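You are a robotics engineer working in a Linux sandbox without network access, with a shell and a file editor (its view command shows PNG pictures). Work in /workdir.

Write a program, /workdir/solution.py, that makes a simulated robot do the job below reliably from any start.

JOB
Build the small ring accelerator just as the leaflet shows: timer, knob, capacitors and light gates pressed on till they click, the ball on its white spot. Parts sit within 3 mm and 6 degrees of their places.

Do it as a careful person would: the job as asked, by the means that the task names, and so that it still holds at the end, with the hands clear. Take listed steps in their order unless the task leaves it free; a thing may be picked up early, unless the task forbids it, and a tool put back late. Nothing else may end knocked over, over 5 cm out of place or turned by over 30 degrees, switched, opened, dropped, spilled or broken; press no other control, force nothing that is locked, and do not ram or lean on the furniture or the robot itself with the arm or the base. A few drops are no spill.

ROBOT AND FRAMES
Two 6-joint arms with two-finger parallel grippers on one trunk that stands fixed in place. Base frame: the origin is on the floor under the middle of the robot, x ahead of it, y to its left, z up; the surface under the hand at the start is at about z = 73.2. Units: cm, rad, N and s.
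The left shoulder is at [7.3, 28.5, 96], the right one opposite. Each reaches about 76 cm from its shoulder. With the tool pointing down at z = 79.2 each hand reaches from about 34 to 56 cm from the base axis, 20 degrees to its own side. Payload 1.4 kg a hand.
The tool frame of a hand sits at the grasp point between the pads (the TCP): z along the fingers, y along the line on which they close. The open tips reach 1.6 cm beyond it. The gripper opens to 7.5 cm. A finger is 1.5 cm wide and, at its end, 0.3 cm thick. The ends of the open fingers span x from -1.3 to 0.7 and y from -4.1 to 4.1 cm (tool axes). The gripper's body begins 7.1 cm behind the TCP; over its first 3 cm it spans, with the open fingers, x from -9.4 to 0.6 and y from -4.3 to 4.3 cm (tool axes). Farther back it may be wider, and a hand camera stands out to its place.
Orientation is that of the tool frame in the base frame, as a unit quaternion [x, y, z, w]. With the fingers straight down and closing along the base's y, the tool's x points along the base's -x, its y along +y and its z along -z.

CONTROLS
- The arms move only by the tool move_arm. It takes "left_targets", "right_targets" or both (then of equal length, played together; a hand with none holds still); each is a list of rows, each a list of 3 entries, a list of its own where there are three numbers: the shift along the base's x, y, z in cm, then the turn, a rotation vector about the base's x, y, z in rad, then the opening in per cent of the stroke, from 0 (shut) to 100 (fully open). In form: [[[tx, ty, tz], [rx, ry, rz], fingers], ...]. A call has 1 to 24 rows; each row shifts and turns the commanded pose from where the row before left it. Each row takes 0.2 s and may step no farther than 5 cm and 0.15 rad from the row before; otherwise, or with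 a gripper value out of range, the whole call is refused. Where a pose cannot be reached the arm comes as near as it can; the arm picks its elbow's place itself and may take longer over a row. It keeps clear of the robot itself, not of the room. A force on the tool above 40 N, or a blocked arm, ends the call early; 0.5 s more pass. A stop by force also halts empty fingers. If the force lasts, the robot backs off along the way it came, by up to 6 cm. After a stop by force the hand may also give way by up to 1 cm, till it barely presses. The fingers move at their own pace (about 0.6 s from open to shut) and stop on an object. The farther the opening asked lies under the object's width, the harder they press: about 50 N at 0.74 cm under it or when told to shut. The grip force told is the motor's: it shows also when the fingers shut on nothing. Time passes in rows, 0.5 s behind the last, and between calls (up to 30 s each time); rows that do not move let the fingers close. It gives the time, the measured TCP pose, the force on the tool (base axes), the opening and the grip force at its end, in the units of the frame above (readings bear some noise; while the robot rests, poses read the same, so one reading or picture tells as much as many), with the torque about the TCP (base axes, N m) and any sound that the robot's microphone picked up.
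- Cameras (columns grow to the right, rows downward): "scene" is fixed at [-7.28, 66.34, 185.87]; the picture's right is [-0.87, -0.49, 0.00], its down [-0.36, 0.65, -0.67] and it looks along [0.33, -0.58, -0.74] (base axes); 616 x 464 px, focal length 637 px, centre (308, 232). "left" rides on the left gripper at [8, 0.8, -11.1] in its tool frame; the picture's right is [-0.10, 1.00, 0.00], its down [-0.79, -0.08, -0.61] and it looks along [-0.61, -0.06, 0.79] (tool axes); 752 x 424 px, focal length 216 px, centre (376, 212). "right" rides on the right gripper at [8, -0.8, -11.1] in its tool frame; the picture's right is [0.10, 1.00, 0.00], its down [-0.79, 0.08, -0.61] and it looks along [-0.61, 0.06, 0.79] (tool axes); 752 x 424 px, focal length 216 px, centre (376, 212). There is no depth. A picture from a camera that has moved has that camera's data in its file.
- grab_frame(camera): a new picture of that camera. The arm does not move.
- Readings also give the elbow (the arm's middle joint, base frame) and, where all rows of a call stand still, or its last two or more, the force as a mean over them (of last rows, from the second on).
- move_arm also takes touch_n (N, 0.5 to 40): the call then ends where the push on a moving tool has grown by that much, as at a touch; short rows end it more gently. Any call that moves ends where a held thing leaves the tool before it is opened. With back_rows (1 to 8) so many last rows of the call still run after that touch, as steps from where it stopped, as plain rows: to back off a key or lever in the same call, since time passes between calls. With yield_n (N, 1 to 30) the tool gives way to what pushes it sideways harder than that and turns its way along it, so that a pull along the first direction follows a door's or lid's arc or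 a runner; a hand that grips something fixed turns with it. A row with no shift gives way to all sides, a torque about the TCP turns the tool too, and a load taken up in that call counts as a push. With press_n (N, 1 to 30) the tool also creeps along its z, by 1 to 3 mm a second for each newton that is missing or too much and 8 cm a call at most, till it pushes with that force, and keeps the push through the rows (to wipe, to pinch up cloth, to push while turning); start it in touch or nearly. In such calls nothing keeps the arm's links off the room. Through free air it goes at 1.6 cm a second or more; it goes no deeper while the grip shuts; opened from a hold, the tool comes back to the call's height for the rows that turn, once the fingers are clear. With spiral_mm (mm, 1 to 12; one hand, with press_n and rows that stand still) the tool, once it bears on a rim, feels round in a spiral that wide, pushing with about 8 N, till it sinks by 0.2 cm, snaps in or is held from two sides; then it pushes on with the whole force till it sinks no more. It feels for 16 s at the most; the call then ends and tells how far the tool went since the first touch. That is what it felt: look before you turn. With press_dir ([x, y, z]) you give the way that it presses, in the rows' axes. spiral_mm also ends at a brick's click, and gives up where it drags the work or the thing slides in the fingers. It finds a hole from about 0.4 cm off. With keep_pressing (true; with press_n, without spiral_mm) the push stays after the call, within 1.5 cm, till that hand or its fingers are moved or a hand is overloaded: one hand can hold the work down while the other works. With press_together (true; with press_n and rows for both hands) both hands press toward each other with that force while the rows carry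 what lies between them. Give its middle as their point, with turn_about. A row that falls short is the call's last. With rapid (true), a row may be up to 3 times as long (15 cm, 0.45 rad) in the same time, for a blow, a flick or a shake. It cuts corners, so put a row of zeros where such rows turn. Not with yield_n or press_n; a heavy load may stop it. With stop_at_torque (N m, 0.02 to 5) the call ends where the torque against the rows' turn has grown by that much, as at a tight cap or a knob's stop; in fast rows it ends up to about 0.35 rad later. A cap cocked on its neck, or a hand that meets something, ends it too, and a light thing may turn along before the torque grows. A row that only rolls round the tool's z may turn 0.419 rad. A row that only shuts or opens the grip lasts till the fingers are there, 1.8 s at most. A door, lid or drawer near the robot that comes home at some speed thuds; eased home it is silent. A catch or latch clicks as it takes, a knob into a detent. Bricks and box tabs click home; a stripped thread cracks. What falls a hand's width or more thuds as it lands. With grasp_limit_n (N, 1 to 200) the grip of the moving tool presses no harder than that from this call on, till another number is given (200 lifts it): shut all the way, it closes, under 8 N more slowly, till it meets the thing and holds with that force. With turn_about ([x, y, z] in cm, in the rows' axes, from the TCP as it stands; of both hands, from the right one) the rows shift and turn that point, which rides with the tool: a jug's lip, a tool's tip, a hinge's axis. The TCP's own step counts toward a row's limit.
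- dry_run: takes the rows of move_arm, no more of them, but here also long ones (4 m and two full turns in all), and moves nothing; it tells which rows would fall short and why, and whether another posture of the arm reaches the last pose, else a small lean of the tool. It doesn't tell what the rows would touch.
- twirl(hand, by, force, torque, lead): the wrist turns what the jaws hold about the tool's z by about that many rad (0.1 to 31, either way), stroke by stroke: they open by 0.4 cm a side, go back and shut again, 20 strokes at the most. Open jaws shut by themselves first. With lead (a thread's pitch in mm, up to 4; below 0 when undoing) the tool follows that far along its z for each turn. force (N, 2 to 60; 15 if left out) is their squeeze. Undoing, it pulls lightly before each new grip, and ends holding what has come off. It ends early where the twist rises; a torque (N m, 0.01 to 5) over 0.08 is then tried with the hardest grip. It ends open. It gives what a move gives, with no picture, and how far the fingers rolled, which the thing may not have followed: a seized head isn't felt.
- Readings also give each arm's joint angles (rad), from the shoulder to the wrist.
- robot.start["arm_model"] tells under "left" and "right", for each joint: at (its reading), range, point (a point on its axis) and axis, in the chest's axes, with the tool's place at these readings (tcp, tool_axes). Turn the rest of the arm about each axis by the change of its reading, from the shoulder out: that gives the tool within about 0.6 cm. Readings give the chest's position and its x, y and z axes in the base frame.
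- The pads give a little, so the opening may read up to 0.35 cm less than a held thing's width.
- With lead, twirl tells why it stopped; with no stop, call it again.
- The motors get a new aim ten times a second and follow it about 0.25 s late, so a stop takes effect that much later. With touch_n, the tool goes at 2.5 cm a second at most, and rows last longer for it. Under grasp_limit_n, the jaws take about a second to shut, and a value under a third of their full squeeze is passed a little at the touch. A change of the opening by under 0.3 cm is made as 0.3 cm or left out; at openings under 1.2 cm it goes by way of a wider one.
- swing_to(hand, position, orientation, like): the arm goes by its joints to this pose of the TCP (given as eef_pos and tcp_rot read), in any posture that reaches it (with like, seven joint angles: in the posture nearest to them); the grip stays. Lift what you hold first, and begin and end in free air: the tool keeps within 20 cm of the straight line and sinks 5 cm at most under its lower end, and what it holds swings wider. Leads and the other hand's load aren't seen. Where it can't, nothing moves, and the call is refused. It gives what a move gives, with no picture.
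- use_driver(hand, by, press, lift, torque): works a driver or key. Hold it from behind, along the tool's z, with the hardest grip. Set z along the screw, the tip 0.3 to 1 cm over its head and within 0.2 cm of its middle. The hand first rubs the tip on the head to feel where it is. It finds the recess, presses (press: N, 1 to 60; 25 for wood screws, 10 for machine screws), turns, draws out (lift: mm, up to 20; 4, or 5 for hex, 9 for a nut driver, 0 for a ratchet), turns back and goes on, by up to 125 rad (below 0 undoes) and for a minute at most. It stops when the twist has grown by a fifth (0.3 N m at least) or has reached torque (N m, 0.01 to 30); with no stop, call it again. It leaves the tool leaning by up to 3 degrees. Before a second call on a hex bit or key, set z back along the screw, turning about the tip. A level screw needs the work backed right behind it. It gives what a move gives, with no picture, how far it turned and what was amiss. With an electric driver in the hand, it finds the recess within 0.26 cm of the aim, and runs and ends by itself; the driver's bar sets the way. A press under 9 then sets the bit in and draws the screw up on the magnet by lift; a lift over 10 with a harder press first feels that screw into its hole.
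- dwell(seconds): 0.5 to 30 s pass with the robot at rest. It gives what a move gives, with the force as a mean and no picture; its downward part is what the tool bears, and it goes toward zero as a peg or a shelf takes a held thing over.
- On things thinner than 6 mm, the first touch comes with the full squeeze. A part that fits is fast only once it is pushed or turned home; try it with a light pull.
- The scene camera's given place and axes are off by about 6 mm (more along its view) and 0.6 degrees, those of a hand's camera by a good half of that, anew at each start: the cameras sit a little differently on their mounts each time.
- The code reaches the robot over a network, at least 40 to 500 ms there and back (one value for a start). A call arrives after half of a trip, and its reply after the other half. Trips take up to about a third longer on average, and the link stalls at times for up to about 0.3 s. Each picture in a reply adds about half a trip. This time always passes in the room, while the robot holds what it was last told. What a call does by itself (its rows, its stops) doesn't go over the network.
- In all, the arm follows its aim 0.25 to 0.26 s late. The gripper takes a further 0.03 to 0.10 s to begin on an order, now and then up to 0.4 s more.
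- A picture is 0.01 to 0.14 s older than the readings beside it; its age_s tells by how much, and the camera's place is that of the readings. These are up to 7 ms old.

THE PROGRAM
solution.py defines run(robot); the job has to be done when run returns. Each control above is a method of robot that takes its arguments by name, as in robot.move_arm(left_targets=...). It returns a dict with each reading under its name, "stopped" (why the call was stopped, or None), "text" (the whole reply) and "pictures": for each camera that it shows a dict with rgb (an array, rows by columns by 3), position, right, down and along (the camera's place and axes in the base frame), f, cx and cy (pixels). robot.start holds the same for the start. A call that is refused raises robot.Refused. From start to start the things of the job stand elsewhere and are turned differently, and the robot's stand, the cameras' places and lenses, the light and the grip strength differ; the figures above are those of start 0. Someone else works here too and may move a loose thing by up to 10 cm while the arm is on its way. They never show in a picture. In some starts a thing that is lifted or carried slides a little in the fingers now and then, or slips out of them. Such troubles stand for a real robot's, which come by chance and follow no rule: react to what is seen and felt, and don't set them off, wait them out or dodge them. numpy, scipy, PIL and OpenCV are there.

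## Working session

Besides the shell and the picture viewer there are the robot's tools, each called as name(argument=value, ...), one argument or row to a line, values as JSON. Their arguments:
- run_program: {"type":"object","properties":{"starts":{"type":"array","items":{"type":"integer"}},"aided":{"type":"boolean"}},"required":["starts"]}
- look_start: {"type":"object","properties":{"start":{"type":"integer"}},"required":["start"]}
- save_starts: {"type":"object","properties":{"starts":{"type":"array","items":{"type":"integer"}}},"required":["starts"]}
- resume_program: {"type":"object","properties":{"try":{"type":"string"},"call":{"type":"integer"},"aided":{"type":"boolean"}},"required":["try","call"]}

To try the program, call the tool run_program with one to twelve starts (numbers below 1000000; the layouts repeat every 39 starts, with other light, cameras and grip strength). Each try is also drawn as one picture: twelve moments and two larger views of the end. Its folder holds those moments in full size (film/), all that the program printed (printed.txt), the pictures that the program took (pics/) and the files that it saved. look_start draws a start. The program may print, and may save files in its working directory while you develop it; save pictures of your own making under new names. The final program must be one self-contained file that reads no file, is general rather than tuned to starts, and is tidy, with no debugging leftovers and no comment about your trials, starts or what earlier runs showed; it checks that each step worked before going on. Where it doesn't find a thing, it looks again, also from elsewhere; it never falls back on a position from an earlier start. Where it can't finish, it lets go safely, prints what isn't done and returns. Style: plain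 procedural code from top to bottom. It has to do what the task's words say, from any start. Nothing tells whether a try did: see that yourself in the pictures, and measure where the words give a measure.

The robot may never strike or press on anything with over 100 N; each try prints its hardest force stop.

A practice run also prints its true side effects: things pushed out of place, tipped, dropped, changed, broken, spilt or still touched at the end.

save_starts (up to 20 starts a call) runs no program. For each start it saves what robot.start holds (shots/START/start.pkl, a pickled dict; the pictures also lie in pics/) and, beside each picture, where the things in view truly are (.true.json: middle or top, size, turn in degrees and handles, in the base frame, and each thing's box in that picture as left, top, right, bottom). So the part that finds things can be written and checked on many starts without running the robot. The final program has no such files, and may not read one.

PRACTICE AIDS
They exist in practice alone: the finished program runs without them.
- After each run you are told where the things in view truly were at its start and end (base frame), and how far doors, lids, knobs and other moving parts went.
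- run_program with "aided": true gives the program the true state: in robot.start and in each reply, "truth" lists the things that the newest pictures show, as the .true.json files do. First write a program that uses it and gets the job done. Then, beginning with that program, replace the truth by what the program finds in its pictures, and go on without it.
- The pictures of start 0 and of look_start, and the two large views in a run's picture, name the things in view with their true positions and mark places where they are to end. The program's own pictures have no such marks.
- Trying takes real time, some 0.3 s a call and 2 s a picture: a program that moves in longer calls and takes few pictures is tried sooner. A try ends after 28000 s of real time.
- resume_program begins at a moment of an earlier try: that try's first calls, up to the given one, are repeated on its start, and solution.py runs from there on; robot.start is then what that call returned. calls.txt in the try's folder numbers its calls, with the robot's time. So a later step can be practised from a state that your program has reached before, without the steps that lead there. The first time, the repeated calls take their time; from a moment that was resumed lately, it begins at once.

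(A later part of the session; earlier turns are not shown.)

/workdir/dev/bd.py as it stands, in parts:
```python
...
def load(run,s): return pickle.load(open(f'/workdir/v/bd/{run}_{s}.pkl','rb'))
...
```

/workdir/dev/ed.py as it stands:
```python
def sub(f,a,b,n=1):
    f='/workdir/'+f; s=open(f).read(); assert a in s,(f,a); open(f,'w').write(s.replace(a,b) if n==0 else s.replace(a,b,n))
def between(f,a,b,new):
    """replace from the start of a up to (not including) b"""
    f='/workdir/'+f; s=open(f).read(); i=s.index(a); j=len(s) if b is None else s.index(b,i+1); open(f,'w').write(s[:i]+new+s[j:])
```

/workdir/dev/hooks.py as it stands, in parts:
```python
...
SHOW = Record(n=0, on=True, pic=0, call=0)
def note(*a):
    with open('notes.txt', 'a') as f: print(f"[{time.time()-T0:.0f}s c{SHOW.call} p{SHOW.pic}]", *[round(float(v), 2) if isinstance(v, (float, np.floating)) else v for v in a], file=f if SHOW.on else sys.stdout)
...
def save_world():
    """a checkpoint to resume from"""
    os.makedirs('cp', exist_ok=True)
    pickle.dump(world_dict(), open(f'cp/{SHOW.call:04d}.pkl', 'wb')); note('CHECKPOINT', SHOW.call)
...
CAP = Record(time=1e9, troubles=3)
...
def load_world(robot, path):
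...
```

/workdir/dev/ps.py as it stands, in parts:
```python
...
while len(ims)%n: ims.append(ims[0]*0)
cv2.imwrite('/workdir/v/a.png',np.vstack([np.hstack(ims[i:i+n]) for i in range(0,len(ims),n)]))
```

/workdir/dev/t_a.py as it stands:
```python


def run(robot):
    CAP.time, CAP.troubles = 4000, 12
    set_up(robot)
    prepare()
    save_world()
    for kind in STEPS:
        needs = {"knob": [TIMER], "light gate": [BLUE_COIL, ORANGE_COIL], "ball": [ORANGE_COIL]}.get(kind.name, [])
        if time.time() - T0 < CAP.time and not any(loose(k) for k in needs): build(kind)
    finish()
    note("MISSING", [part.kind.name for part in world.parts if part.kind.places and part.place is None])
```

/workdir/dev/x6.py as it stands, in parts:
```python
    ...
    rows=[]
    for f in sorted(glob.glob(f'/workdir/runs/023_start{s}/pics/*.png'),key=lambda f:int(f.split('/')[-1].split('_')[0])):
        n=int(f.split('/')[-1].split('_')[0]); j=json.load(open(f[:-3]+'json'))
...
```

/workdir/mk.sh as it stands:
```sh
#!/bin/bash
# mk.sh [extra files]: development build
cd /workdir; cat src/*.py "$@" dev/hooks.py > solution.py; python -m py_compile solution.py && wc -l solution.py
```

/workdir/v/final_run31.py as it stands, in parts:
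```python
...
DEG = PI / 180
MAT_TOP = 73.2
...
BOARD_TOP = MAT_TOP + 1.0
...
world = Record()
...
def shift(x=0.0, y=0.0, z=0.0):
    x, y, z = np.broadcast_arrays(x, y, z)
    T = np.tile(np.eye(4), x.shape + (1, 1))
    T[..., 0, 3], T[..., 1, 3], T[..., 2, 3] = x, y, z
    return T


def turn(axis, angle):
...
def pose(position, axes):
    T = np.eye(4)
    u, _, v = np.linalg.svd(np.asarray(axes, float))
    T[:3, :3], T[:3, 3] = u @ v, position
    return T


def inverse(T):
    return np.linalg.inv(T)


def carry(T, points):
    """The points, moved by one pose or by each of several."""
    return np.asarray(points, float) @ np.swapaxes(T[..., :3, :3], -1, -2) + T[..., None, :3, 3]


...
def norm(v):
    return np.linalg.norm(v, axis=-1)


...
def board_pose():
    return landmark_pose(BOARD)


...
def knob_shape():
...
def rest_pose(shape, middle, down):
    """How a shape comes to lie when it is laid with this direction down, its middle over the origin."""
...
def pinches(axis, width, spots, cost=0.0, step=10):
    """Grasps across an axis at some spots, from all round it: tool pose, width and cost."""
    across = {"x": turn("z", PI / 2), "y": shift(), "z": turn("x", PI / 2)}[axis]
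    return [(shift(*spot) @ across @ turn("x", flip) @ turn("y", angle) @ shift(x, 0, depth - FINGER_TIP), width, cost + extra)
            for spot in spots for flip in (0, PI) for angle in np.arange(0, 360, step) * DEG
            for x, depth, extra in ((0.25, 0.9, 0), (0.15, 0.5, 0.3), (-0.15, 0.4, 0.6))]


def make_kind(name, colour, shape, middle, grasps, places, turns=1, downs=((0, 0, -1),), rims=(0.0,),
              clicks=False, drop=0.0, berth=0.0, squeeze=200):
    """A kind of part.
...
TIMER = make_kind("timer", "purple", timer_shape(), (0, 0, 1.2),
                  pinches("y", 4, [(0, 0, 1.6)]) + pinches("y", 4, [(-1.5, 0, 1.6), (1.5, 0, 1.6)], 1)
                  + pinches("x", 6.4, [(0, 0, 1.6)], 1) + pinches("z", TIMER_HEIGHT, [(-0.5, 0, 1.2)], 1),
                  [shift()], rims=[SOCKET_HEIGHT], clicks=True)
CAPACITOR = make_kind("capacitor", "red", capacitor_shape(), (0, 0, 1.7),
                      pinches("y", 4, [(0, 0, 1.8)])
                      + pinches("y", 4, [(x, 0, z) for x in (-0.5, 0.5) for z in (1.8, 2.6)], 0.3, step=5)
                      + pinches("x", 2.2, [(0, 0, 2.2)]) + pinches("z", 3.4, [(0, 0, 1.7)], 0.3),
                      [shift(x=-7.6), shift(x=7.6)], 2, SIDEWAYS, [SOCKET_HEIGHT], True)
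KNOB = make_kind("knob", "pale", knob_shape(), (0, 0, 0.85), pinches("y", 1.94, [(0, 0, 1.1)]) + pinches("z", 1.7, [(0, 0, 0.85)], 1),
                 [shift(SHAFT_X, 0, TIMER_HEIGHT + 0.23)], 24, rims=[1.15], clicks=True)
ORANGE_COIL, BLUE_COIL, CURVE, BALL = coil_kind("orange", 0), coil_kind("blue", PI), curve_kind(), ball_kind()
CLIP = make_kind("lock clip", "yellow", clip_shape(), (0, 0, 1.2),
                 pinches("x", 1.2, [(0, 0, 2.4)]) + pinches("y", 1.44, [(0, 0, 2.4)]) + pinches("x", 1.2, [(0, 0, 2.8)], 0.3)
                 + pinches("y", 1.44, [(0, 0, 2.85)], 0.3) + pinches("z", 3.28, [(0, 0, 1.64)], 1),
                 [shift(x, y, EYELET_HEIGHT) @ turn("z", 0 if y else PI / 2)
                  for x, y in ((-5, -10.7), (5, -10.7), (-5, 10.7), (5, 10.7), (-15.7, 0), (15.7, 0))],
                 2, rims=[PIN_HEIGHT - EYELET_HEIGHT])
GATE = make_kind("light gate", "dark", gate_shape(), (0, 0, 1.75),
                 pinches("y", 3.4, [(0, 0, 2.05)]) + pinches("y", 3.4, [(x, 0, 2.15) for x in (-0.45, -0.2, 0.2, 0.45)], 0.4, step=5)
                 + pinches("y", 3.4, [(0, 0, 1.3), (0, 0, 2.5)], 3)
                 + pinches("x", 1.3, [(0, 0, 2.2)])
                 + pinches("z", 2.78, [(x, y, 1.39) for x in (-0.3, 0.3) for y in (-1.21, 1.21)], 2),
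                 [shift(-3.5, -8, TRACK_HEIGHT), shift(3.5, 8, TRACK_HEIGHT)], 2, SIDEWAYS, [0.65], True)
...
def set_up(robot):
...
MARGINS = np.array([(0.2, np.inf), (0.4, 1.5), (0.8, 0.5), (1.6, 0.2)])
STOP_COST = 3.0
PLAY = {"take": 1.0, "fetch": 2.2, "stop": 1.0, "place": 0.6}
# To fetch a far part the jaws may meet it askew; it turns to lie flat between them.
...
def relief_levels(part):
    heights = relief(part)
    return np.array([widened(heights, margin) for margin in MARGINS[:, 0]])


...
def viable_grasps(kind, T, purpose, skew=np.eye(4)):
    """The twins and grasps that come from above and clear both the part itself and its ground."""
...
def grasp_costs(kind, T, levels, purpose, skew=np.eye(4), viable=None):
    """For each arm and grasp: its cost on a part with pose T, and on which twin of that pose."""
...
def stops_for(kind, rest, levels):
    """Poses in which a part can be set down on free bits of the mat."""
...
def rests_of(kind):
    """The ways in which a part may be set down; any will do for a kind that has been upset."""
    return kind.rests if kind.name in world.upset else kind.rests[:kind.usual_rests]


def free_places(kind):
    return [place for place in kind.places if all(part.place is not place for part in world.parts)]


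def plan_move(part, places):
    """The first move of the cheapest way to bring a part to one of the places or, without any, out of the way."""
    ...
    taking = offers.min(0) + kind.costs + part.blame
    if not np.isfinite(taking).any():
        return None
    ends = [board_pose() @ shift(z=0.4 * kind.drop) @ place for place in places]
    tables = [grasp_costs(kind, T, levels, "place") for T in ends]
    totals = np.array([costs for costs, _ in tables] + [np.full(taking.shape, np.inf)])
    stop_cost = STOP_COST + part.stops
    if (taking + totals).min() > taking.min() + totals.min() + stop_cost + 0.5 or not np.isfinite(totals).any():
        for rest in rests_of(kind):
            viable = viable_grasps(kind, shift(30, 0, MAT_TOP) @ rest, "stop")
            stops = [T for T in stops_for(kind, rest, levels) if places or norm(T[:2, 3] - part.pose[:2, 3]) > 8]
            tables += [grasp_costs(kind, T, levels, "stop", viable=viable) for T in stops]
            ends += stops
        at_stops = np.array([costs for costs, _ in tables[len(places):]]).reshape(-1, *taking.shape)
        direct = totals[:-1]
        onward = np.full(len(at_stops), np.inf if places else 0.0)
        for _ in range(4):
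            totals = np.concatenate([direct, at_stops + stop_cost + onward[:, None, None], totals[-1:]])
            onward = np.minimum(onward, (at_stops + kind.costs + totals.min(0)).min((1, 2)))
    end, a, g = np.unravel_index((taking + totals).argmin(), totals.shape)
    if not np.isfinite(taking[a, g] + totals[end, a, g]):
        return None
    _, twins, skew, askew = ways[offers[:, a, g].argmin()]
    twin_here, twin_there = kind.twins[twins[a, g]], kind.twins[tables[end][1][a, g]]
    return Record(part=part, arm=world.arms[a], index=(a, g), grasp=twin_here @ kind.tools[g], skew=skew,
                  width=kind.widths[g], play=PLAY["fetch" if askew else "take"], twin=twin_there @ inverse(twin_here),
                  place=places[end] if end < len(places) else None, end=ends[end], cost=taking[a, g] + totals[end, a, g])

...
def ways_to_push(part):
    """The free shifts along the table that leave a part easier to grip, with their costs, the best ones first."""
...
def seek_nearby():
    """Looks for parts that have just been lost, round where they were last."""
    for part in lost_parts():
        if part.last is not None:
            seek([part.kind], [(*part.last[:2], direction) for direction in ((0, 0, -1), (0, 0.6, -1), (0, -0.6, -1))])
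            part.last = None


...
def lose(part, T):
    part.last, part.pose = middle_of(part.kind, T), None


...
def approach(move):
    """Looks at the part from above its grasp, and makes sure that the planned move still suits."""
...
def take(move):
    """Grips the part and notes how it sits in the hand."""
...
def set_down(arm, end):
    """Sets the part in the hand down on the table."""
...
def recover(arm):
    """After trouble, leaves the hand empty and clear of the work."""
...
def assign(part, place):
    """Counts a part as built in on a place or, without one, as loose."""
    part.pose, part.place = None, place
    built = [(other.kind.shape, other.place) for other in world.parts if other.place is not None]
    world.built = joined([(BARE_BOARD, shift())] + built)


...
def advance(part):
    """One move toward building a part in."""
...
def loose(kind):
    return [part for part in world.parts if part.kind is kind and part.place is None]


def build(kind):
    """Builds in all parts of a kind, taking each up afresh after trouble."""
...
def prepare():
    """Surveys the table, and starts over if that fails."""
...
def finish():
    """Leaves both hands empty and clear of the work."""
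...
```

```bash
cd /workdir; ls runs/030_start30/cp | head -3; cat > dev/g1.py <<'E'
from off import *
import time
def built_world(cp):
    S.load_world(None,cp)
    for p in world.parts:
        if p.kind.places and p.kind is not BALL and p.place is None: assign(p,free_places(p.kind)[0])
if __name__=='__main__':
    built_world(sorted(glob.glob('/workdir/runs/030_start30/cp/*'))[0])
    print(board_pose()[:3,3], world.mat)
    g=[p for p in world.parts if p.kind is GATE][1]; assign(g,None)
    world.upset.add(GATE.name)
    for r in GATE.rests: print(r[2].round(2))
    B=board_pose(); Bt=shift(44.9,0.5,BOARD_TOP)@turn('z',-92*DEG)
    for yaw in (-168,-78):
      for ri,rest in enumerate(GATE.rests):
        if rest[2,2]>-0.9: continue
        g.pose=B@inverse(Bt)@shift(29.7,-16.5,MAT_TOP)@turn('z',yaw*DEG)@rest; g.blame=0
        lv=relief_levels(g); c,_=grasp_costs(GATE,g.pose,lv,'take')
        print(yaw,ri,g.pose[:3,1].round(2),np.isfinite(c).sum(1),c.min(1))
        for a,k in zip(*np.nonzero(np.isfinite(c))):
            if a==1: print('  ',k,GATE.widths[k],GATE.tools[k][:3,2].round(2),GATE.tools[k][:3,0].round(2),GATE.tools[k][:3,3].round(2),c[a,k].round(1)) if k%7==0 else 0
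        t=time.time(); m=plan_move(g,free_places(GATE)); print(m and (m.arm.name,m.width,m.cost),time.time()-t)
        print(ways_to_push(g)[:3])
E
cd dev; python g1.py
```

```text
0050.pkl
0071.pkl
0105.pkl
[44.44  0.69 74.2 ] [np.float64(26.253398986268753), np.float64(65.07339898626876), np.float64(-49.299650942403375), np.float64(50.54034905759663)]
[-1.    0.    0.    0.65]
[0. 0. 1. 0.]
[ 0.  -1.   0.   1.7]
[ 0.    0.   -1.    2.78]
-168 3 [-0.21  0.98  0.  ] [76 78] [0.02 0.  ]
   161 3.4 [0.17 0.   0.98] [-0.98  0.    0.17] [-0.05 -0.    0.89] 1.1
   217 3.4 [0. 0. 1.] [1. 0. 0.] [-0.3  0.   1.1] 1.5
   539 3.4 [0.09 0.   1.  ] [-1.    0.    0.09] [-0.4  -0.    0.99] 0.8
   973 3.4 [0. 0. 1.] [-1.  0.  0.] [-0.35 -0.    1.1 ] 1.0
   1085 3.4 [0.09 0.   1.  ] [ 1.    0.   -0.09] [-0.05  0.    1.02] 0.9
   1295 3.4 [-0.09  0.    1.  ] [1.   0.   0.09] [0.15 0.   0.99] 0.8
   1400 3.4 [0.17 0.   0.98] [-0.98  0.    0.17] [ 0.15 -0.    0.99] 0.9
   1841 3.4 [-0.09  0.    1.  ] [-1.   -0.   -0.09] [ 0.7  -0.    1.02] 2.9
   1946 3.4 [0. 0. 1.] [1. 0. 0.] [-0.15  0.    0.15] 0.2
   2051 3.4 [-0.17  0.    0.98] [0.98 0.   0.17] [0.05 0.   0.14] 0.7
   2107 3.4 [0. 0. 1.] [-1.  0.  0.] [-0.15 -0.    0.25] 0.0
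   2114 3.4 [-0.34  0.    0.94] [-0.94 -0.   -0.34] [ 0.53 -0.    0.27] 0.2
None 3.967104911804199
[]
-78 3 [-0.98 -0.21  0.  ] [2 2] [0.87 1.36]
None 3.574082374572754
[]
```

```bash
cd /workdir/dev; cat > g2.py <<'E'
from g1 import *
built_world(sorted(glob.glob('/workdir/runs/030_start30/cp/*'))[0])
for kind in (GATE,CLIP,CAPACITOR,TIMER,KNOB,CURVE,BLUE_COIL):
  built_world(sorted(glob.glob('/workdir/runs/030_start30/cp/*'))[0])
  g=[p for p in world.parts if p.kind is kind][-1]; assign(g,None)
  if kind is TIMER: assign([p for p in world.parts if p.kind is KNOB][0],None)
  world.upset.add(kind.name)
  for ri,rest in enumerate(kind.rests):
    out=[]
    for yaw in (0,50,100,200):
        g.pose=shift(40,-32,MAT_TOP)@turn('z',yaw*DEG)@rest; g.blame=0
        m=plan_move(g,free_places(kind)); out.append(m and (m.arm.name[0],float(m.width),round(float(m.cost),1)))
    print(kind.name,rest[2].round(2),out,flush=True)
E
time python g2.py
```

```text
light gate [-1.    0.    0.    0.65] [('r', 3.4, 7.2), ('r', 3.4, 10.9), ('r', 3.4, 10.9), ('r', 3.4, 7.2)]
light gate [0. 0. 1. 0.] [('r', 3.4, 2.8), ('r', 3.4, 2.8), ('r', 3.4, 2.8), ('r', 3.4, 2.8)]
light gate [ 0.  -1.   0.   1.7] [('r', 1.3, 6.8), ('r', 1.3, 6.3), ('r', 1.3, 6.3), ('r', 1.3, 6.6)]
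light gate [ 0.    0.   -1.    2.78] [None, None, None, None]
lock clip [0. 0. 1. 0.] [('r', 1.2, 1.0), ('r', 1.2, 1.0), ('r', 1.2, 1.0), ('r', 1.2, 1.0)]
lock clip [-0.87  0.   -0.49  2.12] [None, None, None, None]
lock clip [ 0.   -1.   -0.04  0.85] [('r', 1.2, 5.4), ('r', 1.2, 4.2), ('r', 1.2, 4.2), ('r', 1.2, 8.2)]
lock clip [ 0.    0.   -1.    3.28] [None, None, None, None]
capacitor [-1.   0.   0.   1.1] [('r', 4.0, 4.6), ('r', 4.0, 5.2), ('r', 4.0, 7.9), ('r', 4.0, 4.6)]
capacitor [0. 0. 1. 0.] [('r', 2.2, 0.8), ('r', 2.2, 0.8), ('r', 2.2, 0.8), ('r', 2.2, 0.8)]
capacitor [ 0. -1.  0.  2.] [('r', 2.2, 4.3), ('r', 2.2, 4.3), ('r', 2.2, 4.3), ('r', 2.2, 4.3)]
capacitor [ 0.   0.  -1.   3.4] [('r', 4.0, 8.7), ('r', 2.2, 8.4), ('r', 2.2, 8.4), ('r', 2.2, 8.4)]
timer [0. 0. 1. 0.] [('r', 6.4, 2.7), ('r', 4.0, 4.7), ('r', 4.0, 1.7), ('r', 4.0, 1.7)]
timer [-1.   0.   0.   3.2] [('r', 4.0, 4.7), ('r', 4.0, 7.7), ('r', 4.0, 7.7), ('r', 4.0, 4.7)]
timer [ 0. -1.  0.  2.] [('r', 6.4, 5.7), ('r', 6.4, 6.7), ('r', 6.4, 6.7), ('r', 6.4, 5.7)]
timer [ 0.28  0.   -0.96  3.16] [('r', 4.0, 8.0), ('r', 4.0, 8.0), ('r', 4.0, 8.0), ('r', 4.0, 8.0)]
timer [1.  0.  0.  3.2] [('r', 4.0, 4.7), ('l', 4.0, 5.2), ('r', 4.0, 5.2), ('r', 4.0, 4.7)]
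timer [0. 1. 0. 2.] [('r', 6.4, 6.3), ('r', 2.35, 9.2), ('r', 2.35, 9.2), ('r', 6.4, 6.3)]
knob [0. 0. 1. 0.] [('r', 1.94, 1.1), ('r', 1.94, 1.1), ('r', 1.94, 1.1), ('r', 1.94, 1.1)]
knob [-0.97  0.26 -0.    0.94] [('r', 1.94, 20.9), ('r', 1.94, 17.6), ('r', 1.94, 17.6), ('r', 1.7, 21.9)]
knob [-0.26 -0.97 -0.    0.94] [('r', 1.94, 20.9), ('r', 1.94, 17.6), ('r', 1.94, 17.6), ('r', 1.7, 21.9)]
knob [ 0.   0.  -1.   1.7] [None, None, None, None]
track curve [0. 0. 1. 0.] [('r', 3.2, 0.6), ('r', 3.2, 0.6), ('r', 3.2, 0.6), ('r', 3.2, 0.6)]
track curve [-1.    0.05  0.    1.6 ] [None, None, None, None]
track curve [1.   0.   0.   3.44] [None, None, None, None]
track curve [ 0.    0.   -1.    2.57] [None, None, None, None]
track curve [1.   0.   0.   3.44] [None, None, None, None]
track curve [1.   0.   0.   3.44] [None, None, None, None]
blue coil [0. 0. 1. 0.] [('r', 4.6, 3.7), ('r', 4.6, 3.7), ('r', 4.6, 4.5), ('r', 4.6, 5.4)]
blue coil [-1.    0.    0.    4.95] [('r', 4.6, 5.1), ('r', 4.6, 8.1), ('r', 4.6, 8.1), ('r', 4.6, 5.1)]
blue coil [ 0.   -0.97  0.26  1.54] [('r', 4.6, 10.7), ('r', 4.6, 14.4), ('r', 4.6, 10.4), ('r', 4.6, 10.4)]
blue coil [ 0.    0.26 -0.97  4.73] [None, None, None, None]
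blue coil [1.   0.   0.   4.95] [('r', 4.6, 5.3), ('l', 4.6, 5.5), ('r', 4.6, 7.2), ('r', 4.6, 5.3)]
blue coil [ 0.    0.89 -0.45  3.46] [('r', 4.6, 12.6), ('r', 4.6, 12.5), ('r', 4.6, 12.4), ('r', 4.6, 12.4)]
real	4m9.387s
user	4m4.669s
sys	0m4.835s
```

```bash
cd /workdir; cat > dev/lastp.py <<'E'
# lastp.py run : the last hand picture of each try
import sys,glob,cv2,numpy as np
ims=[]
for d in sorted(glob.glob('/workdir/runs/%03d_start*'%int(sys.argv[1]))):
    f=sorted(glob.glob(d+'/pics/*.png'),key=lambda f:int(f.split('/')[-1].split('_')[0]))[-1]
    im=cv2.imread(f)[::-1,::-1][140:400,226:526].copy(); im=cv2.resize(im,None,fx=1.25,fy=1.25,interpolation=cv2.INTER_CUBIC)
    cv2.putText(im,d.split('start')[-1],(4,18),0,.6,(0,255,255),1); ims.append(im)
while len(ims)%4: ims.append(ims[0]*0)
cv2.imwrite('/workdir/v/a.png',np.vstack([np.hstack(ims[i:i+4]) for i in range(0,len(ims),4)]))
E
python dev/lastp.py 31; ls runs/031_start150/film
```

```text
00_0s.png
01_46s.png
02_100s.png
03_148s.png
04_217s.png
05_303s.png
06_466s.png
07_646s.png
08_804s.png
09_944s.png
10_1163s.png
11_1292s.png
```

View /workdir/v/a.png

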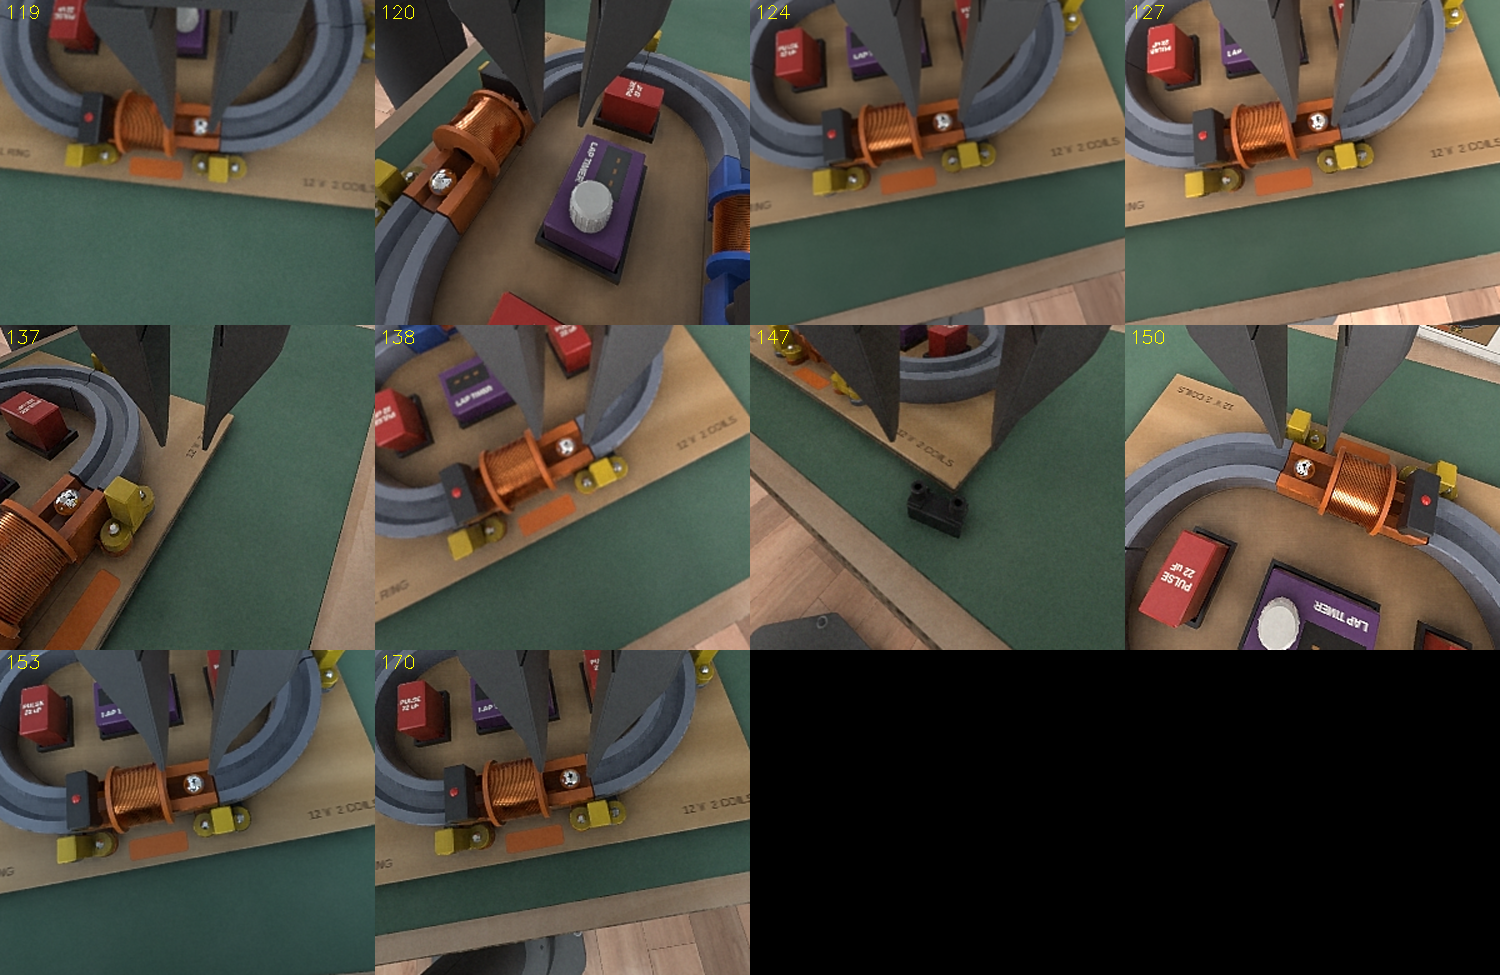

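```bash
cd /workdir/dev; cat > drops.py <<'E'
import pickle,glob,re,sys,numpy as np
from multiprocessing import Pool
def one(d):
    out=[]
    try:
        if 'left the' not in open(d+'/notes.txt',errors='ignore').read(): return out
        f=open(d+'/log.pkl','rb')
    except Exception: return out
    L=[]
    while True:
        try: e=pickle.load(f)
        except Exception: break
        e.pop('pictures',None); L.append(e)
    held=None
    for i,e in enumerate(L):
        w=e.get('world')
        if w:
            for a in w['arms']:
                if a['load'] is not None: held=w['parts'][a['load']]['kind']
        if 'left the tool' in e.get('text',''):
            side='left' if '(left' in e['text'] else 'right'
            p=np.array(e[side+'_eef_pos'])
            prev=[x for x in L[:i] if x['call']=='grab_frame' and x.get('truth')]
            nxt=[x for x in L[i:] if x['call']=='grab_frame' and x.get('truth')][:2]
            if not prev or not nxt: continue
            before=[t for x in prev[-40:] for t in x['truth']]
            news=[]
            for x in nxt:
                for t in x['truth']:
                    if np.linalg.norm(np.array(t['centre'])[:2]-p[:2])<22 and not any(b['name']==t['name'] and np.linalg.norm(np.array(b['centre'])-t['centre'])<0.4 for b in before):
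                        k=(t['name'],round(t['centre'][2],1),round(t.get('tilt',0)))
                        if k not in news: news.append(k)
            out.append((d.split('/')[-1],round(p[2]-73.2),news[:2]))
    return out
if __name__=='__main__':
    with Pool(4) as P: R=sum(P.map(one,sorted(glob.glob('/workdir/runs/0[12]*_start*'))),[])
    by={}
    for d,h,n in R:
        if n: by.setdefault(n[0][0],[]).append((h,n[0][1],n[0][2]))
    print(len(R))
    for k,v in by.items(): print(k,' '.join(f'h{h}:z{z}/t{t}' for h,z,t in v))
E
nproc; time python drops.py
```

```text
2
35
blue coil stage h10:z75.6/t0 h11:z75.6/t0 h10:z75.6/t0 h9:z75.6/t0
light gate h6:z74.6/t0
track curve h14:z74.5/t0 h8:z76.7/t20 h8:z74.5/t0 h8:z74.5/t0 h8:z75.6/t0 h8:z74.5/t0 h8:z74.5/t0 h8:z74.5/t0
orange coil stage h8:z76.7/t0 h10:z76.3/t7 h10:z75.6/t0 h10:z75.6/t0 h9:z75.6/t0 h8:z76.7/t0 h9:z75.6/t0
running ball h6:z73.9/t160 h3:z73.7/t144 h10:z73.9/t117 h12:z73.7/t151 h8:z75.0/t116 h5:z73.7/t44 h6:z76.9/t113
real	0m5.482s
user	0m2.623s
sys	0m1.798s
```

```bash
cd /workdir; cat dev/ed.py; grep -n "def plan_move" -A48 src/*.py | grep -n "note\|dev" ; grep -n "def laid_down" -A6 src/*.py; grep -n "def update" -A14 src/*.py; cat dev/t_b.py; cat dev/final.py
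```

```text
def sub(f,a,b,n=1):
    f='/workdir/'+f; s=open(f).read(); assert a in s,(f,a); open(f,'w').write(s.replace(a,b) if n==0 else s.replace(a,b,n))
def between(f,a,b,new):
    """replace from the start of a up to (not including) b"""
    f='/workdir/'+f; s=open(f).read(); i=s.index(a); j=len(s) if b is None else s.index(b,i+1); open(f,'w').write(s[:i]+new+s[j:])
src/7_act.py:67:def laid_down(kind, T):
src/7_act.py-68-    """The resting pose nearest to T."""
src/7_act.py-69-    rest = max(kind.rests, key=lambda rest: rest[2, :3] @ T[2, :3])
src/7_act.py-70-    R, (x, y, _) = T @ inverse(rest), middle_of(kind, T)
src/7_act.py-71-    return shift(x, y, ground_height(x, y)) @ turn("z", np.arctan2(R[1, 0] - R[0, 1], R[0, 0] + R[1, 1])) @ rest
src/7_act.py-72-
src/7_act.py-73-
src/7_act.py:93:def update(part, fit):
src/7_act.py-94-    """Takes over a new fit, keeping what is known of a capacitor's top."""
src/7_act.py-95-    along = part.pose[:3, 2] @ fit.pose[:3, 2]
src/7_act.py-96-    part.pose, part.doubt = fit.pose, fit.doubt
src/7_act.py-97-    if part.kind is CAPACITOR and along < -0.8:
src/7_act.py-98-        swap_ends(part)
src/7_act.py-99-    elif along < 0.8:
src/7_act.py-100-        part.top_known = 0.0
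src/7_act.py-101-    usual = part.kind.rests[:part.kind.usual_rests] @ part.kind.twins[:, None]
src/7_act.py-102-    if (usual[..., 2, :3] @ fit.pose[2, :3]).max() < 0.8:
src/7_act.py-103-        world.upset.add(part.kind.name)
src/7_act.py-104-
src/7_act.py-105-
src/7_act.py-106-def in_track(part):
src/7_act.py-107-    return part.kind is BALL and part.pose[2, 3] > BOARD_TOP + 2


def true_ball():
    return [t['centre'] for t in getattr(SHOW, 'truth', None) or [] if t['name'] == 'running ball']


def awkward(arm, rng, trial):
    front, back, right, left = world.mat
    kind = Record(**{**vars(BALL), "tools": inverse(arm.in_hand)[None], "widths": np.array([arm.width])})
    levels, a = relief_levels(arm.load), int(arm is world.arms[1])
    for k in range(400):
        which = (trial + START + k // 100) % 4
        if which == 0: x, y, _ = carry(world.leaflet, [(-rng.uniform(0.8, 1.6), rng.uniform(-23, 23), 0)])[0]
        elif which == 1: x, y, _ = carry(landmark_pose(MAT), [(rng.uniform(-17, 22), -MAT_HALF[1] - rng.uniform(0.9, 1.8), 0)])[0]
        elif which == 2: x, y, _ = carry(landmark_pose(MAT), [(MAT_HALF[0] + rng.uniform(0.8, 10), rng.uniform(-48, 20), 0)])[0]
        else: x, y, _ = carry(landmark_pose(MAT), [(-MAT_HALF[0] - rng.uniform(0.8, 1.2), rng.uniform(-48, 0), 0) if rng.random() < .5 else
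                                                   (rng.uniform(14, 18.5), rng.uniform(-49, -44), 0)])[0]
        T = shift(x, y, ground_height(x, y) + 0.7)
        if headroom(levels[0], carry(T, [(0, 0, -0.4)])) < 0: continue
        costs, twins = grasp_costs(kind, T, levels, "stop")
        if costs[a, 0] < 12:
            note("MOVE awkward right", which, T[:3, 3], costs[a, 0])
            return T @ kind.twins[twins[a, 0]]
    return stop_for_load(arm)


def run(robot):
    CAP.time, CAP.troubles = 1300, 8
    set_up(robot)
    prepare()
    save_world()
    ball, rng = loose(BALL)[0], np.random.default_rng(START)
    build(ORANGE_COIL)
    for trial in range(4):
        build(BALL)
        note("SLID placed", ball.place is not None, true_ball(), (board_pose() @ BALL.places[0])[:3, 3])
        if ball.place is None or time.time() - T0 > 1000: break
        assign(ball, None); ball.pose, ball.doubt = board_pose() @ BALL.places[0], spread(0.1, 0.01)
        ball.failures = ball.blame = 0
        for _ in range(3):
            try:
                move = plan_move(ball, [])
                note("MOVE", "ball", move.arm.name, ball.pose[:3, 3], move.index, move.play, move.cost, (ball.pose @ move.grasp)[:3, 2])
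                approach(move); take(move)
                set_down(move.arm, awkward(move.arm, rng, trial))
                note("SLID down", ball.pose[:3, 3], true_ball())
                ball.stops = 0
                lose(ball, ball.pose)
                break
            except Trouble as trouble:
                note("TROUBLE", trouble, true_ball())
                for arm in world.arms: recover(arm)
                if ball.pose is None: break
    finish()
import glob,re,ast
s=''.join(open(f).read() for f in sorted(glob.glob('/workdir/src/*.py')))
def sub(a,b):
    global s; assert a in s,a; s=s.replace(a,b)
sub('''        try:
            if arm.load is not None and holds(arm, arm.width):
                set_down(arm, choose(arm))
        except Trouble as trouble:
            note("TROUBLE in recovery", trouble)
''','''        with suppress(Trouble):
            if arm.load is not None and holds(arm, arm.width):
                set_down(arm, choose(arm))
''')
sub('''            return survey()
        except Trouble as trouble:
            note("TROUBLE", trouble)
''','''            return survey()
        except Trouble as trouble:
            print(f"Surveying again: {trouble}.")
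''')
sub('''            note("TROUBLE", trouble)
''','''            print(f"Taking up the {kind.name} afresh: {trouble}.")
''')
s=''.join(l for l in s.splitlines(True) if not re.match(r'\s*(note\(|show\(|if part is target: show\(|if checkpoint\(|save_world\(\))',l))
assert not re.search(r'\b(note|show|checkpoint|save_world)\(',s)
open('/workdir/solution.py','w').write(s)
t=ast.parse(s)
used={n.id for n in ast.walk(t) if isinstance(n,ast.Name) and isinstance(n.ctx,ast.Load)}
import builtins
defined=set(dir(builtins))|{n.id for n in ast.walk(t) if isinstance(n,ast.Name) and isinstance(n.ctx,ast.Store)}|{n.name for n in ast.walk(t) if isinstance(n,(ast.FunctionDef,ast.ClassDef,ast.ExceptHandler))}|{a.arg for a in ast.walk(t) if isinstance(a,ast.arg)}|{(a.asname or a.name) for a in ast.walk(t) if isinstance(a,ast.alias)}
print('undefined',used-defined)
top={n.name for n in t.body if isinstance(n,ast.FunctionDef)}|{m.id for n in t.body if isinstance(n,ast.Assign) for x in n.targets for m in ast.walk(x) if isinstance(m,ast.Name)}
print('unused top',top-used)
for f in ast.walk(t):
    if isinstance(f,ast.FunctionDef):
        st={n.id for n in ast.walk(f) if isinstance(n,ast.Name) and isinstance(n.ctx,ast.Store)}|{a.arg for a in f.args.args}
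        ld={n.id for n in ast.walk(f) if isinstance(n,ast.Name) and isinstance(n.ctx,ast.Load)}
        if st-ld-{'_'}: print('unused in',f.name,st-ld-{'_'})
        if st&top: print('shadows in',f.name,st&top)
L=s.splitlines(); print(len(L),'lines; over 130:',sum(len(l)>130 for l in L),'over 140:',sum(len(l)>140 for l in L),'max',max(map(len,L)))
```

```bash
cd /workdir/dev; cat > e1.py <<'E'
from ed import *
import glob
P=[f[9:] for f in glob.glob('/workdir/src/*.py') if 'def plan_move' in open(f).read()][0]
sub(P,'''def free_places(kind):''','''def overturned(part):
    usual = part.kind.rests[:part.kind.usual_rests] @ part.kind.twins[:, None]
    return (usual[..., 2, :3] @ part.pose[2, :3]).max() < 0.8


def leanings(kind, rest):
    """Poses on an edge from which a part, once let go, is sure to tip over into this rest."""
    poses = []
    for axis, side in itertools.product("xy", (-1, 1)):
        T, steeper = turn(axis, side * np.array([25, 33]) * DEG) @ rest
        if rest_pose(kind.shape, kind.middle, -steeper[2, :3])[2, :3] @ rest[2, :3] > 0.99:
            poses.append(shift(z=-carry(T, np.concatenate(kind.shape.solids))[:, 2].min()) @ T)
    return poses


def free_places(kind):''')
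between(P,'''        for rest in rests_of(kind):
            viable = viable_grasps(kind, shift(30, 0, MAT_TOP) @ rest, "stop")
            stops = [T''','''    end, a, g =''','''        landings = []
        for rest in rests_of(kind):
            stops = [T for T in stops_for(kind, rest, levels) if places or norm(T[:2, 3] - part.pose[:2, 3]) > 8]
            flat = len(landings) + np.arange(len(stops))
            for release in [rest] + (leanings(kind, rest) if places and overturned(part) else []):
                viable = viable_grasps(kind, shift(30, 0, MAT_TOP) @ release, "stop")
                poses = [T @ inverse(rest) @ release for T in stops]
                tables += [grasp_costs(kind, T, levels, "stop", viable=viable) for T in poses]
                ends += poses
                landings += list(flat)
        at_stops = np.array([costs for costs, _ in tables[len(places):]]).reshape(-1, *taking.shape)
        direct, fees = totals[:-1], stop_cost + TIPPING_COST * (landings != np.arange(len(landings)))
        onward = np.full(len(at_stops), np.inf if places else 0.0)
        for _ in range(4):
            totals = np.concatenate([direct, at_stops + (fees + onward[landings])[:, None, None], totals[-1:]])
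            onward = np.minimum(onward, (at_stops + kind.costs + totals.min(0)).min((1, 2)))
''')
sub(P,'STOP_COST = 3.0\n','STOP_COST, TIPPING_COST = 3.0, 2.0\n')
A='src/7_act.py'
sub(A,'''    usual = part.kind.rests[:part.kind.usual_rests] @ part.kind.twins[:, None]
    if (usual[..., 2, :3] @ fit.pose[2, :3]).max() < 0.8:
''','''    if overturned(part):
''')
sub(A,'''    rest = max(kind.rests, key=lambda rest: rest[2, :3] @ T[2, :3])
''','''    rests = [rest @ twin for rest in kind.rests for twin in kind.twins if twin[2, 2] > 0.999]
    rest = max(rests, key=lambda rest: rest[2, :3] @ T[2, :3])
''')
E
python e1.py; cd ..; ./mk.sh dev/t_a.py; cd dev; sed -i 's/for yaw in (0,50,100,200)/for yaw in (20,110)/; s/m=plan_move(g,free_places(kind)); out.append(m and (m.arm.name\[0\],float(m.width),round(float(m.cost),1)))/t=time.time(); m=plan_move(g,free_places(kind)); out.append(m and (m.arm.name[0],float(m.width),round(float(m.cost),1),(m.end@m.twin)[2,:3].round(2),round(time.time()-t)))/; s/(GATE,CLIP,CAPACITOR,TIMER,KNOB,CURVE,BLUE_COIL)/(GATE,CLIP,KNOB,BLUE_COIL,CURVE)/' g2.py; time timeout 570 python g2.py
```

```text
2758 solution.py
light gate [-1.    0.    0.    0.65] [('r', 3.4, 7.2, array([0., 0., 1.]), 4), ('r', 3.4, 10.9, array([-1.,  0.,  0.]), 4)]
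light gate [0. 0. 1. 0.] [('r', 3.4, 2.8, array([0., 0., 1.]), 0), ('r', 3.4, 2.8, array([0., 0., 1.]), 0)]
light gate [ 0.  -1.   0.   1.7] [('r', 1.3, 6.3, array([0., 0., 1.]), 7), ('r', 1.3, 6.3, array([0., 0., 1.]), 6)]
light gate [ 0.    0.   -1.    2.78] [('r', 3.4, 14.3, array([-0.91,  0.  , -0.42]), 8), ('r', 3.4, 14.3, array([ 0.91,  0.  , -0.42]), 8)]
lock clip [0. 0. 1. 0.] [('r', 1.2, 1.0, array([0., 0., 1.]), 0), ('r', 1.2, 1.0, array([0., 0., 1.]), 0)]
lock clip [-0.87  0.   -0.49  2.12] [('r', 1.44, 10.6, array([-0.87,  0.  , -0.49]), 4), ('r', 1.44, 10.6, array([-0.87,  0.  , -0.49]), 5)]
lock clip [ 0.   -1.   -0.04  0.85] [('r', 1.2, 5.2, array([0., 0., 1.]), 3), ('r', 1.2, 4.2, array([0., 0., 1.]), 0)]
lock clip [ 0.    0.   -1.    3.28] [('r', 1.44, 11.6, array([-0.87,  0.  , -0.49]), 4), ('r', 1.44, 11.6, array([ 0.87,  0.  , -0.49]), 4)]
knob [0. 0. 1. 0.] [('r', 1.94, 1.1, array([0., 0., 1.]), 0), ('r', 1.94, 1.1, array([0., 0., 1.]), 0)]
knob [-0.97  0.26 -0.    0.94] [('r', 1.94, 7.0, array([-0.41,  0.11,  0.91]), 2), ('r', 1.94, 7.0, array([-0.41,  0.11,  0.91]), 2)]
knob [-0.26 -0.97 -0.    0.94] [('r', 1.94, 7.0, array([-0.11, -0.41,  0.91]), 2), ('r', 1.94, 7.0, array([-0.11, -0.41,  0.91]), 3)]
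knob [ 0.   0.  -1.   1.7] [None, None]
blue coil [0. 0. 1. 0.] [('r', 4.6, 3.7, array([0., 0., 1.]), 0), ('r', 4.6, 5.4, array([0., 0., 1.]), 2)]
blue coil [-1.    0.    0.    4.95] [('r', 4.6, 5.3, array([0., 0., 1.]), 3), ('r', 4.6, 7.1, array([-0.42,  0.  ,  0.91]), 3)]
blue coil [ 0.   -0.97  0.26  1.54] [('r', 4.6, 14.4, array([ 0.  , -0.97,  0.26]), 3), ('r', 4.6, 10.4, array([1., 0., 0.]), 3)]
blue coil [ 0.    0.26 -0.97  4.73] [None, None]
blue coil [1.   0.   0.   4.95] [('l', 4.6, 5.3, array([0., 0., 1.]), 3), ('r', 4.6, 7.2, array([0., 0., 1.]), 3)]
blue coil [ 0.    0.89 -0.45  3.46] [('r', 4.6, 12.6, array([-1.,  0.,  0.]), 3), ('r', 4.6, 12.4, array([-1.,  0.,  0.]), 4)]
track curve [0. 0. 1. 0.] [('r', 3.2, 0.6, array([0., 0., 1.]), 0), ('r', 3.2, 0.6, array([0., 0., 1.]), 0)]
track curve [-1.    0.05  0.    1.6 ] [None, None]
track curve [1.   0.   0.   3.44] [None, None]
track curve [ 0.    0.   -1.    2.57] [None, None]
track curve [1.   0.   0.   3.44] [None, None]
track curve [1.   0.   0.   3.44] [None, None]
real	2m40.488s
user	2m36.147s
sys	0m4.452s
```

```bash
cd /workdir/dev; cat > e1.py <<'E'
from ed import *
import glob
P=[f[9:] for f in glob.glob('/workdir/src/*.py') if 'KNOB = make_kind' in open(f).read()][0]
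sub(P,'''KNOB = make_kind("knob", "pale", knob_shape(), (0, 0, 0.85), pinches("y", 1.94, [(0, 0, 1.1)]) + pinches("z", 1.7, [(0, 0, 0.85)], 1),
''','''KNOB = make_kind("knob", "pale", knob_shape(), (0, 0, 0.85),
                 pinches("y", 1.94, [(0, 0, 1.1)]) + pinches("y", 1.94, [(0, 0, 0.5)], 4) + pinches("z", 1.7, [(0, 0, 0.85)], 1),
''')
E
python e1.py; cat > t_o.py <<'E'


def truth_of(name):
    return [(t['centre'], round(t.get('tilt', 0))) for t in getattr(SHOW, 'truth', None) or [] if name.split()[-1] in t['name']]


def overturn(part, ri):
    global overturned
    kind, keep = part.kind, overturned
    world.upset.add(kind.name)
    for _ in range(9):
        try:
            seek_nearby()
            if part.pose is None: return
            overturned = lambda p: True
            rest, poses = kind.rests[ri], []
            for T in stops_for(kind, rest, relief_levels(part))[::2][:14]:
                for ang in (0, 22, -22):
                    L = turn('y', ang * DEG) @ rest
                    L = shift(z=-carry(L, np.concatenate(kind.shape.solids))[:, 2].min()) @ L
                    poses.append(inverse(board_pose()) @ T @ inverse(rest) @ L)
            clicks, kind.clicks = kind.clicks, False
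            move = plan_move(part, poses)
            overturned, kind.clicks = keep, clicks
            if move is None: note("SLID no plan to overturn"); return
            note("MOVE overturn", kind.name, move.arm.name, part.pose[2, :3], (move.end @ move.twin)[2, :3], move.cost, move.place is not None)
            approach(move); take(move); set_down(move.arm, move.end @ move.twin)
            if move.place is not None:
                note("SLID overturned", kind.name, part.pose[:3, 3])
                part.stops = 0
                lose(part, part.pose); seek_nearby()
                note("SLID refound", part.pose is not None and part.pose[2], truth_of(kind.name))
                return
        except Trouble as trouble:
            note("TROUBLE", trouble)
            for arm in world.arms: recover(arm)


def run(robot):
    CAP.time, CAP.troubles = 1500, 8
    set_up(robot)
    prepare()
    save_world()
    build(TIMER)
    overturn(loose(KNOB)[0], 3)
    build(KNOB)
    build(ORANGE_COIL); build(BLUE_COIL)
    overturn(loose(GATE)[0], 3)
    build(GATE)
    clip = [c for c in loose(CLIP) if c.pose is not None][0]
    overturn(clip, 3 if START % 2 else 1)
    for _ in range(8):
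        try:
            seek_nearby()
            if clip.pose is None: note("SLID clip lost"); break
            move = plan_move(clip, CLIP.places)
            if move and move.place is not None:
                approach(move); take(move); note("SLID clip ready", truth_of('clip')); break
            advance(clip)
        except Trouble as trouble:
            note("TROUBLE", trouble)
            for arm in world.arms: recover(arm)
    finish()
    note("MISSING", [part.kind.name for part in world.parts if part.kind in (KNOB, GATE) and part.place is None])
E
cd ..; ./mk.sh dev/t_o.py; cd dev; sed -i 's/(GATE,CLIP,KNOB,BLUE_COIL,CURVE)/(KNOB,)/' g2.py; python g2.py; grep -n 'note(' ../src/*.py | cut -c1-220
```

```text
2811 solution.py
knob [0. 0. 1. 0.] [('r', 1.94, 1.1, array([0., 0., 1.]), 0), ('r', 1.94, 1.1, array([0., 0., 1.]), 0)]
knob [-0.97  0.26 -0.    0.94] [('r', 1.94, 7.0, array([-0.41,  0.11,  0.91]), 4), ('r', 1.94, 7.0, array([-0.41,  0.11,  0.91]), 4)]
knob [-0.26 -0.97 -0.    0.94] [('r', 1.94, 7.0, array([-0.11, -0.41,  0.91]), 6), ('r', 1.94, 7.0, array([-0.11, -0.41,  0.91]), 4)]
knob [ 0.   0.  -1.   1.7] [('r', 1.94, 16.5, array([ 0.  , -0.91, -0.42]), 4), ('r', 1.94, 16.5, array([-0.91, -0.  , -0.42]), 4)]
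../src/3_fit.py:249:    note("learn", view.arm.name, "mat" if landmark is MAT else "board", round(fit.score, 2), round(fit.support), "chi", round(surprise @ weight @ surprise, 1), state[landmark.slot])
../src/3_fit.py:310:    note("board search", score)
../src/4_find.py:295:    note("   refit", kept.match, kept.score, gap(T, kept.pose) * [10, 10, 10, 57, 57, 57], "free", max(map(merit, fits)) - merit(kept), gap(T, max(fits, key=merit).pose) * [10, 10, 10, 57, 57, 57])
../src/4_find.py:318:    note("  in track", fit and (round(fit.match, 2), round(float(fit.score), 2), (inverse(board.pose) @ fit.pose)[:3, 3]))
../src/4_find.py:423:                note("seen", kind.name, middle_of(kind, fit.pose), round(fit.merit, 2), round(fit.match, 2))
../src/4_find.py:430:                    note("found", kind.name, middle_of(kind, fit.pose), fit.match)
../src/5_move.py:200:        note("   settle", stride(tool_now(arm), T) * [10, 10, 10, 57, 57, 57])
../src/5_move.py:203:            note("   settle in contact", (lag(arm) - first)[:3])
../src/5_move.py:216:        note("   lower", stride(now, T) * [10, 10, 10, 57, 57, 57], "lag", (lag(arm) - first)[:3] * 10, arm.force)
../src/5_move.py:237:        note("   rise", stride(tool_now(arm), T) * [10, 10, 10, 57, 57, 57], "lag", (lag(arm) - first)[:3] * 10, arm.force)
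../src/5_move.py:330:        note("  still moving")
../src/7_act.py:120:            note("  recheck", part.kind.name, part is target, fit.match, fit.score, stride(part.pose, fit.pose) * [10, 10, 10, 57, 57, 57])
../src/7_act.py:221:        note("SLID touch", error, x, y, FINGER_TIP - z, arm.force)
../src/7_act.py:235:    note("  shut", arm.opening, world.reply[arm.name + "_finger_force"], gap(grasp, inverse(part.pose) @ tool_now(arm)) * [10, 10, 10, 57, 57, 57])
../src/7_act.py:290:        note("  SLID", gap(hold, arm.in_hand) * [10, 10, 10, 57, 57, 57])
../src/7_act.py:325:    note("  set down", stride(tool_now(arm), T) * [10, 10, 10, 57, 57, 57])
../src/7_act.py:341:    note("MOVE drag", kind.name, arm.name, middle, way, T[:3, 2], T[:3, 0], carry(T, [(0, 0, FINGER_TIP)])[0] - middle)
../src/7_act.py:356:        note("  dragged", stride(T, tool_now(arm)) * [10, 10, 10, 57, 57, 57], arm.force)
../src/7_act.py:374:            note("TROUBLE in recovery", trouble)
../src/7_act.py:433:        note("   circled", radius, stride(tool_now(arm), T) * [10, 10, 10, 57, 57, 57], "lag", (lag(arm) - arm.free_lag)[:3] * 10, arm.force)
../src/7_act.py:442:        note("   press", stride(tool_now(arm), T) * [10, 10, 10, 57, 57, 57], "lag", (lag(arm) - arm.free_lag)[:3] * 10, arm.force)
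../src/7_act.py:445:    note("   pressed", world.clicked, stride(tool_now(arm), T) * [10, 10, 10, 57, 57, 57], arm.force)
../src/7_act.py:473:        note("  held at", stride(tool_now(arm), T) * [10, 10, 10, 57, 57, 57], world.clicked)
../src/7_act.py:481:            note("  felt", stride(tool_now(arm), T) * [10, 10, 10, 57, 57, 57], world.clicked, arm.force)
../src/7_act.py:489:        note("  stuck", stride(tool_now(arm), T) * [10, 10, 10, 57, 57, 57])
../src/7_act.py:501:        note("  nudged", arm.opening, world.reply[arm.name + "_finger_force"])
../src/7_act.py:502:    note("  caged", arm.opening, stride(tool_now(arm), T) * [10, 10, 10, 57, 57, 57])
../src/7_act.py:517:    note("  seat", fit.match, fit.score, gap(T, fit.pose) * [10, 10, 10, 57, 57, 57])
../src/7_act.py:559:    note("MOVE", part.kind.name, move.arm.name, middle_of(part.kind, part.pose), move.width, move.play, "to", move.end[:3, 3], move.place is not None, move.cost, (part.pose @ move.grasp)[:3, 2])
../src/7_act.py:619:            note("TROUBLE", trouble)
../src/8_run.py:11:            note("TROUBLE", trouble)
```

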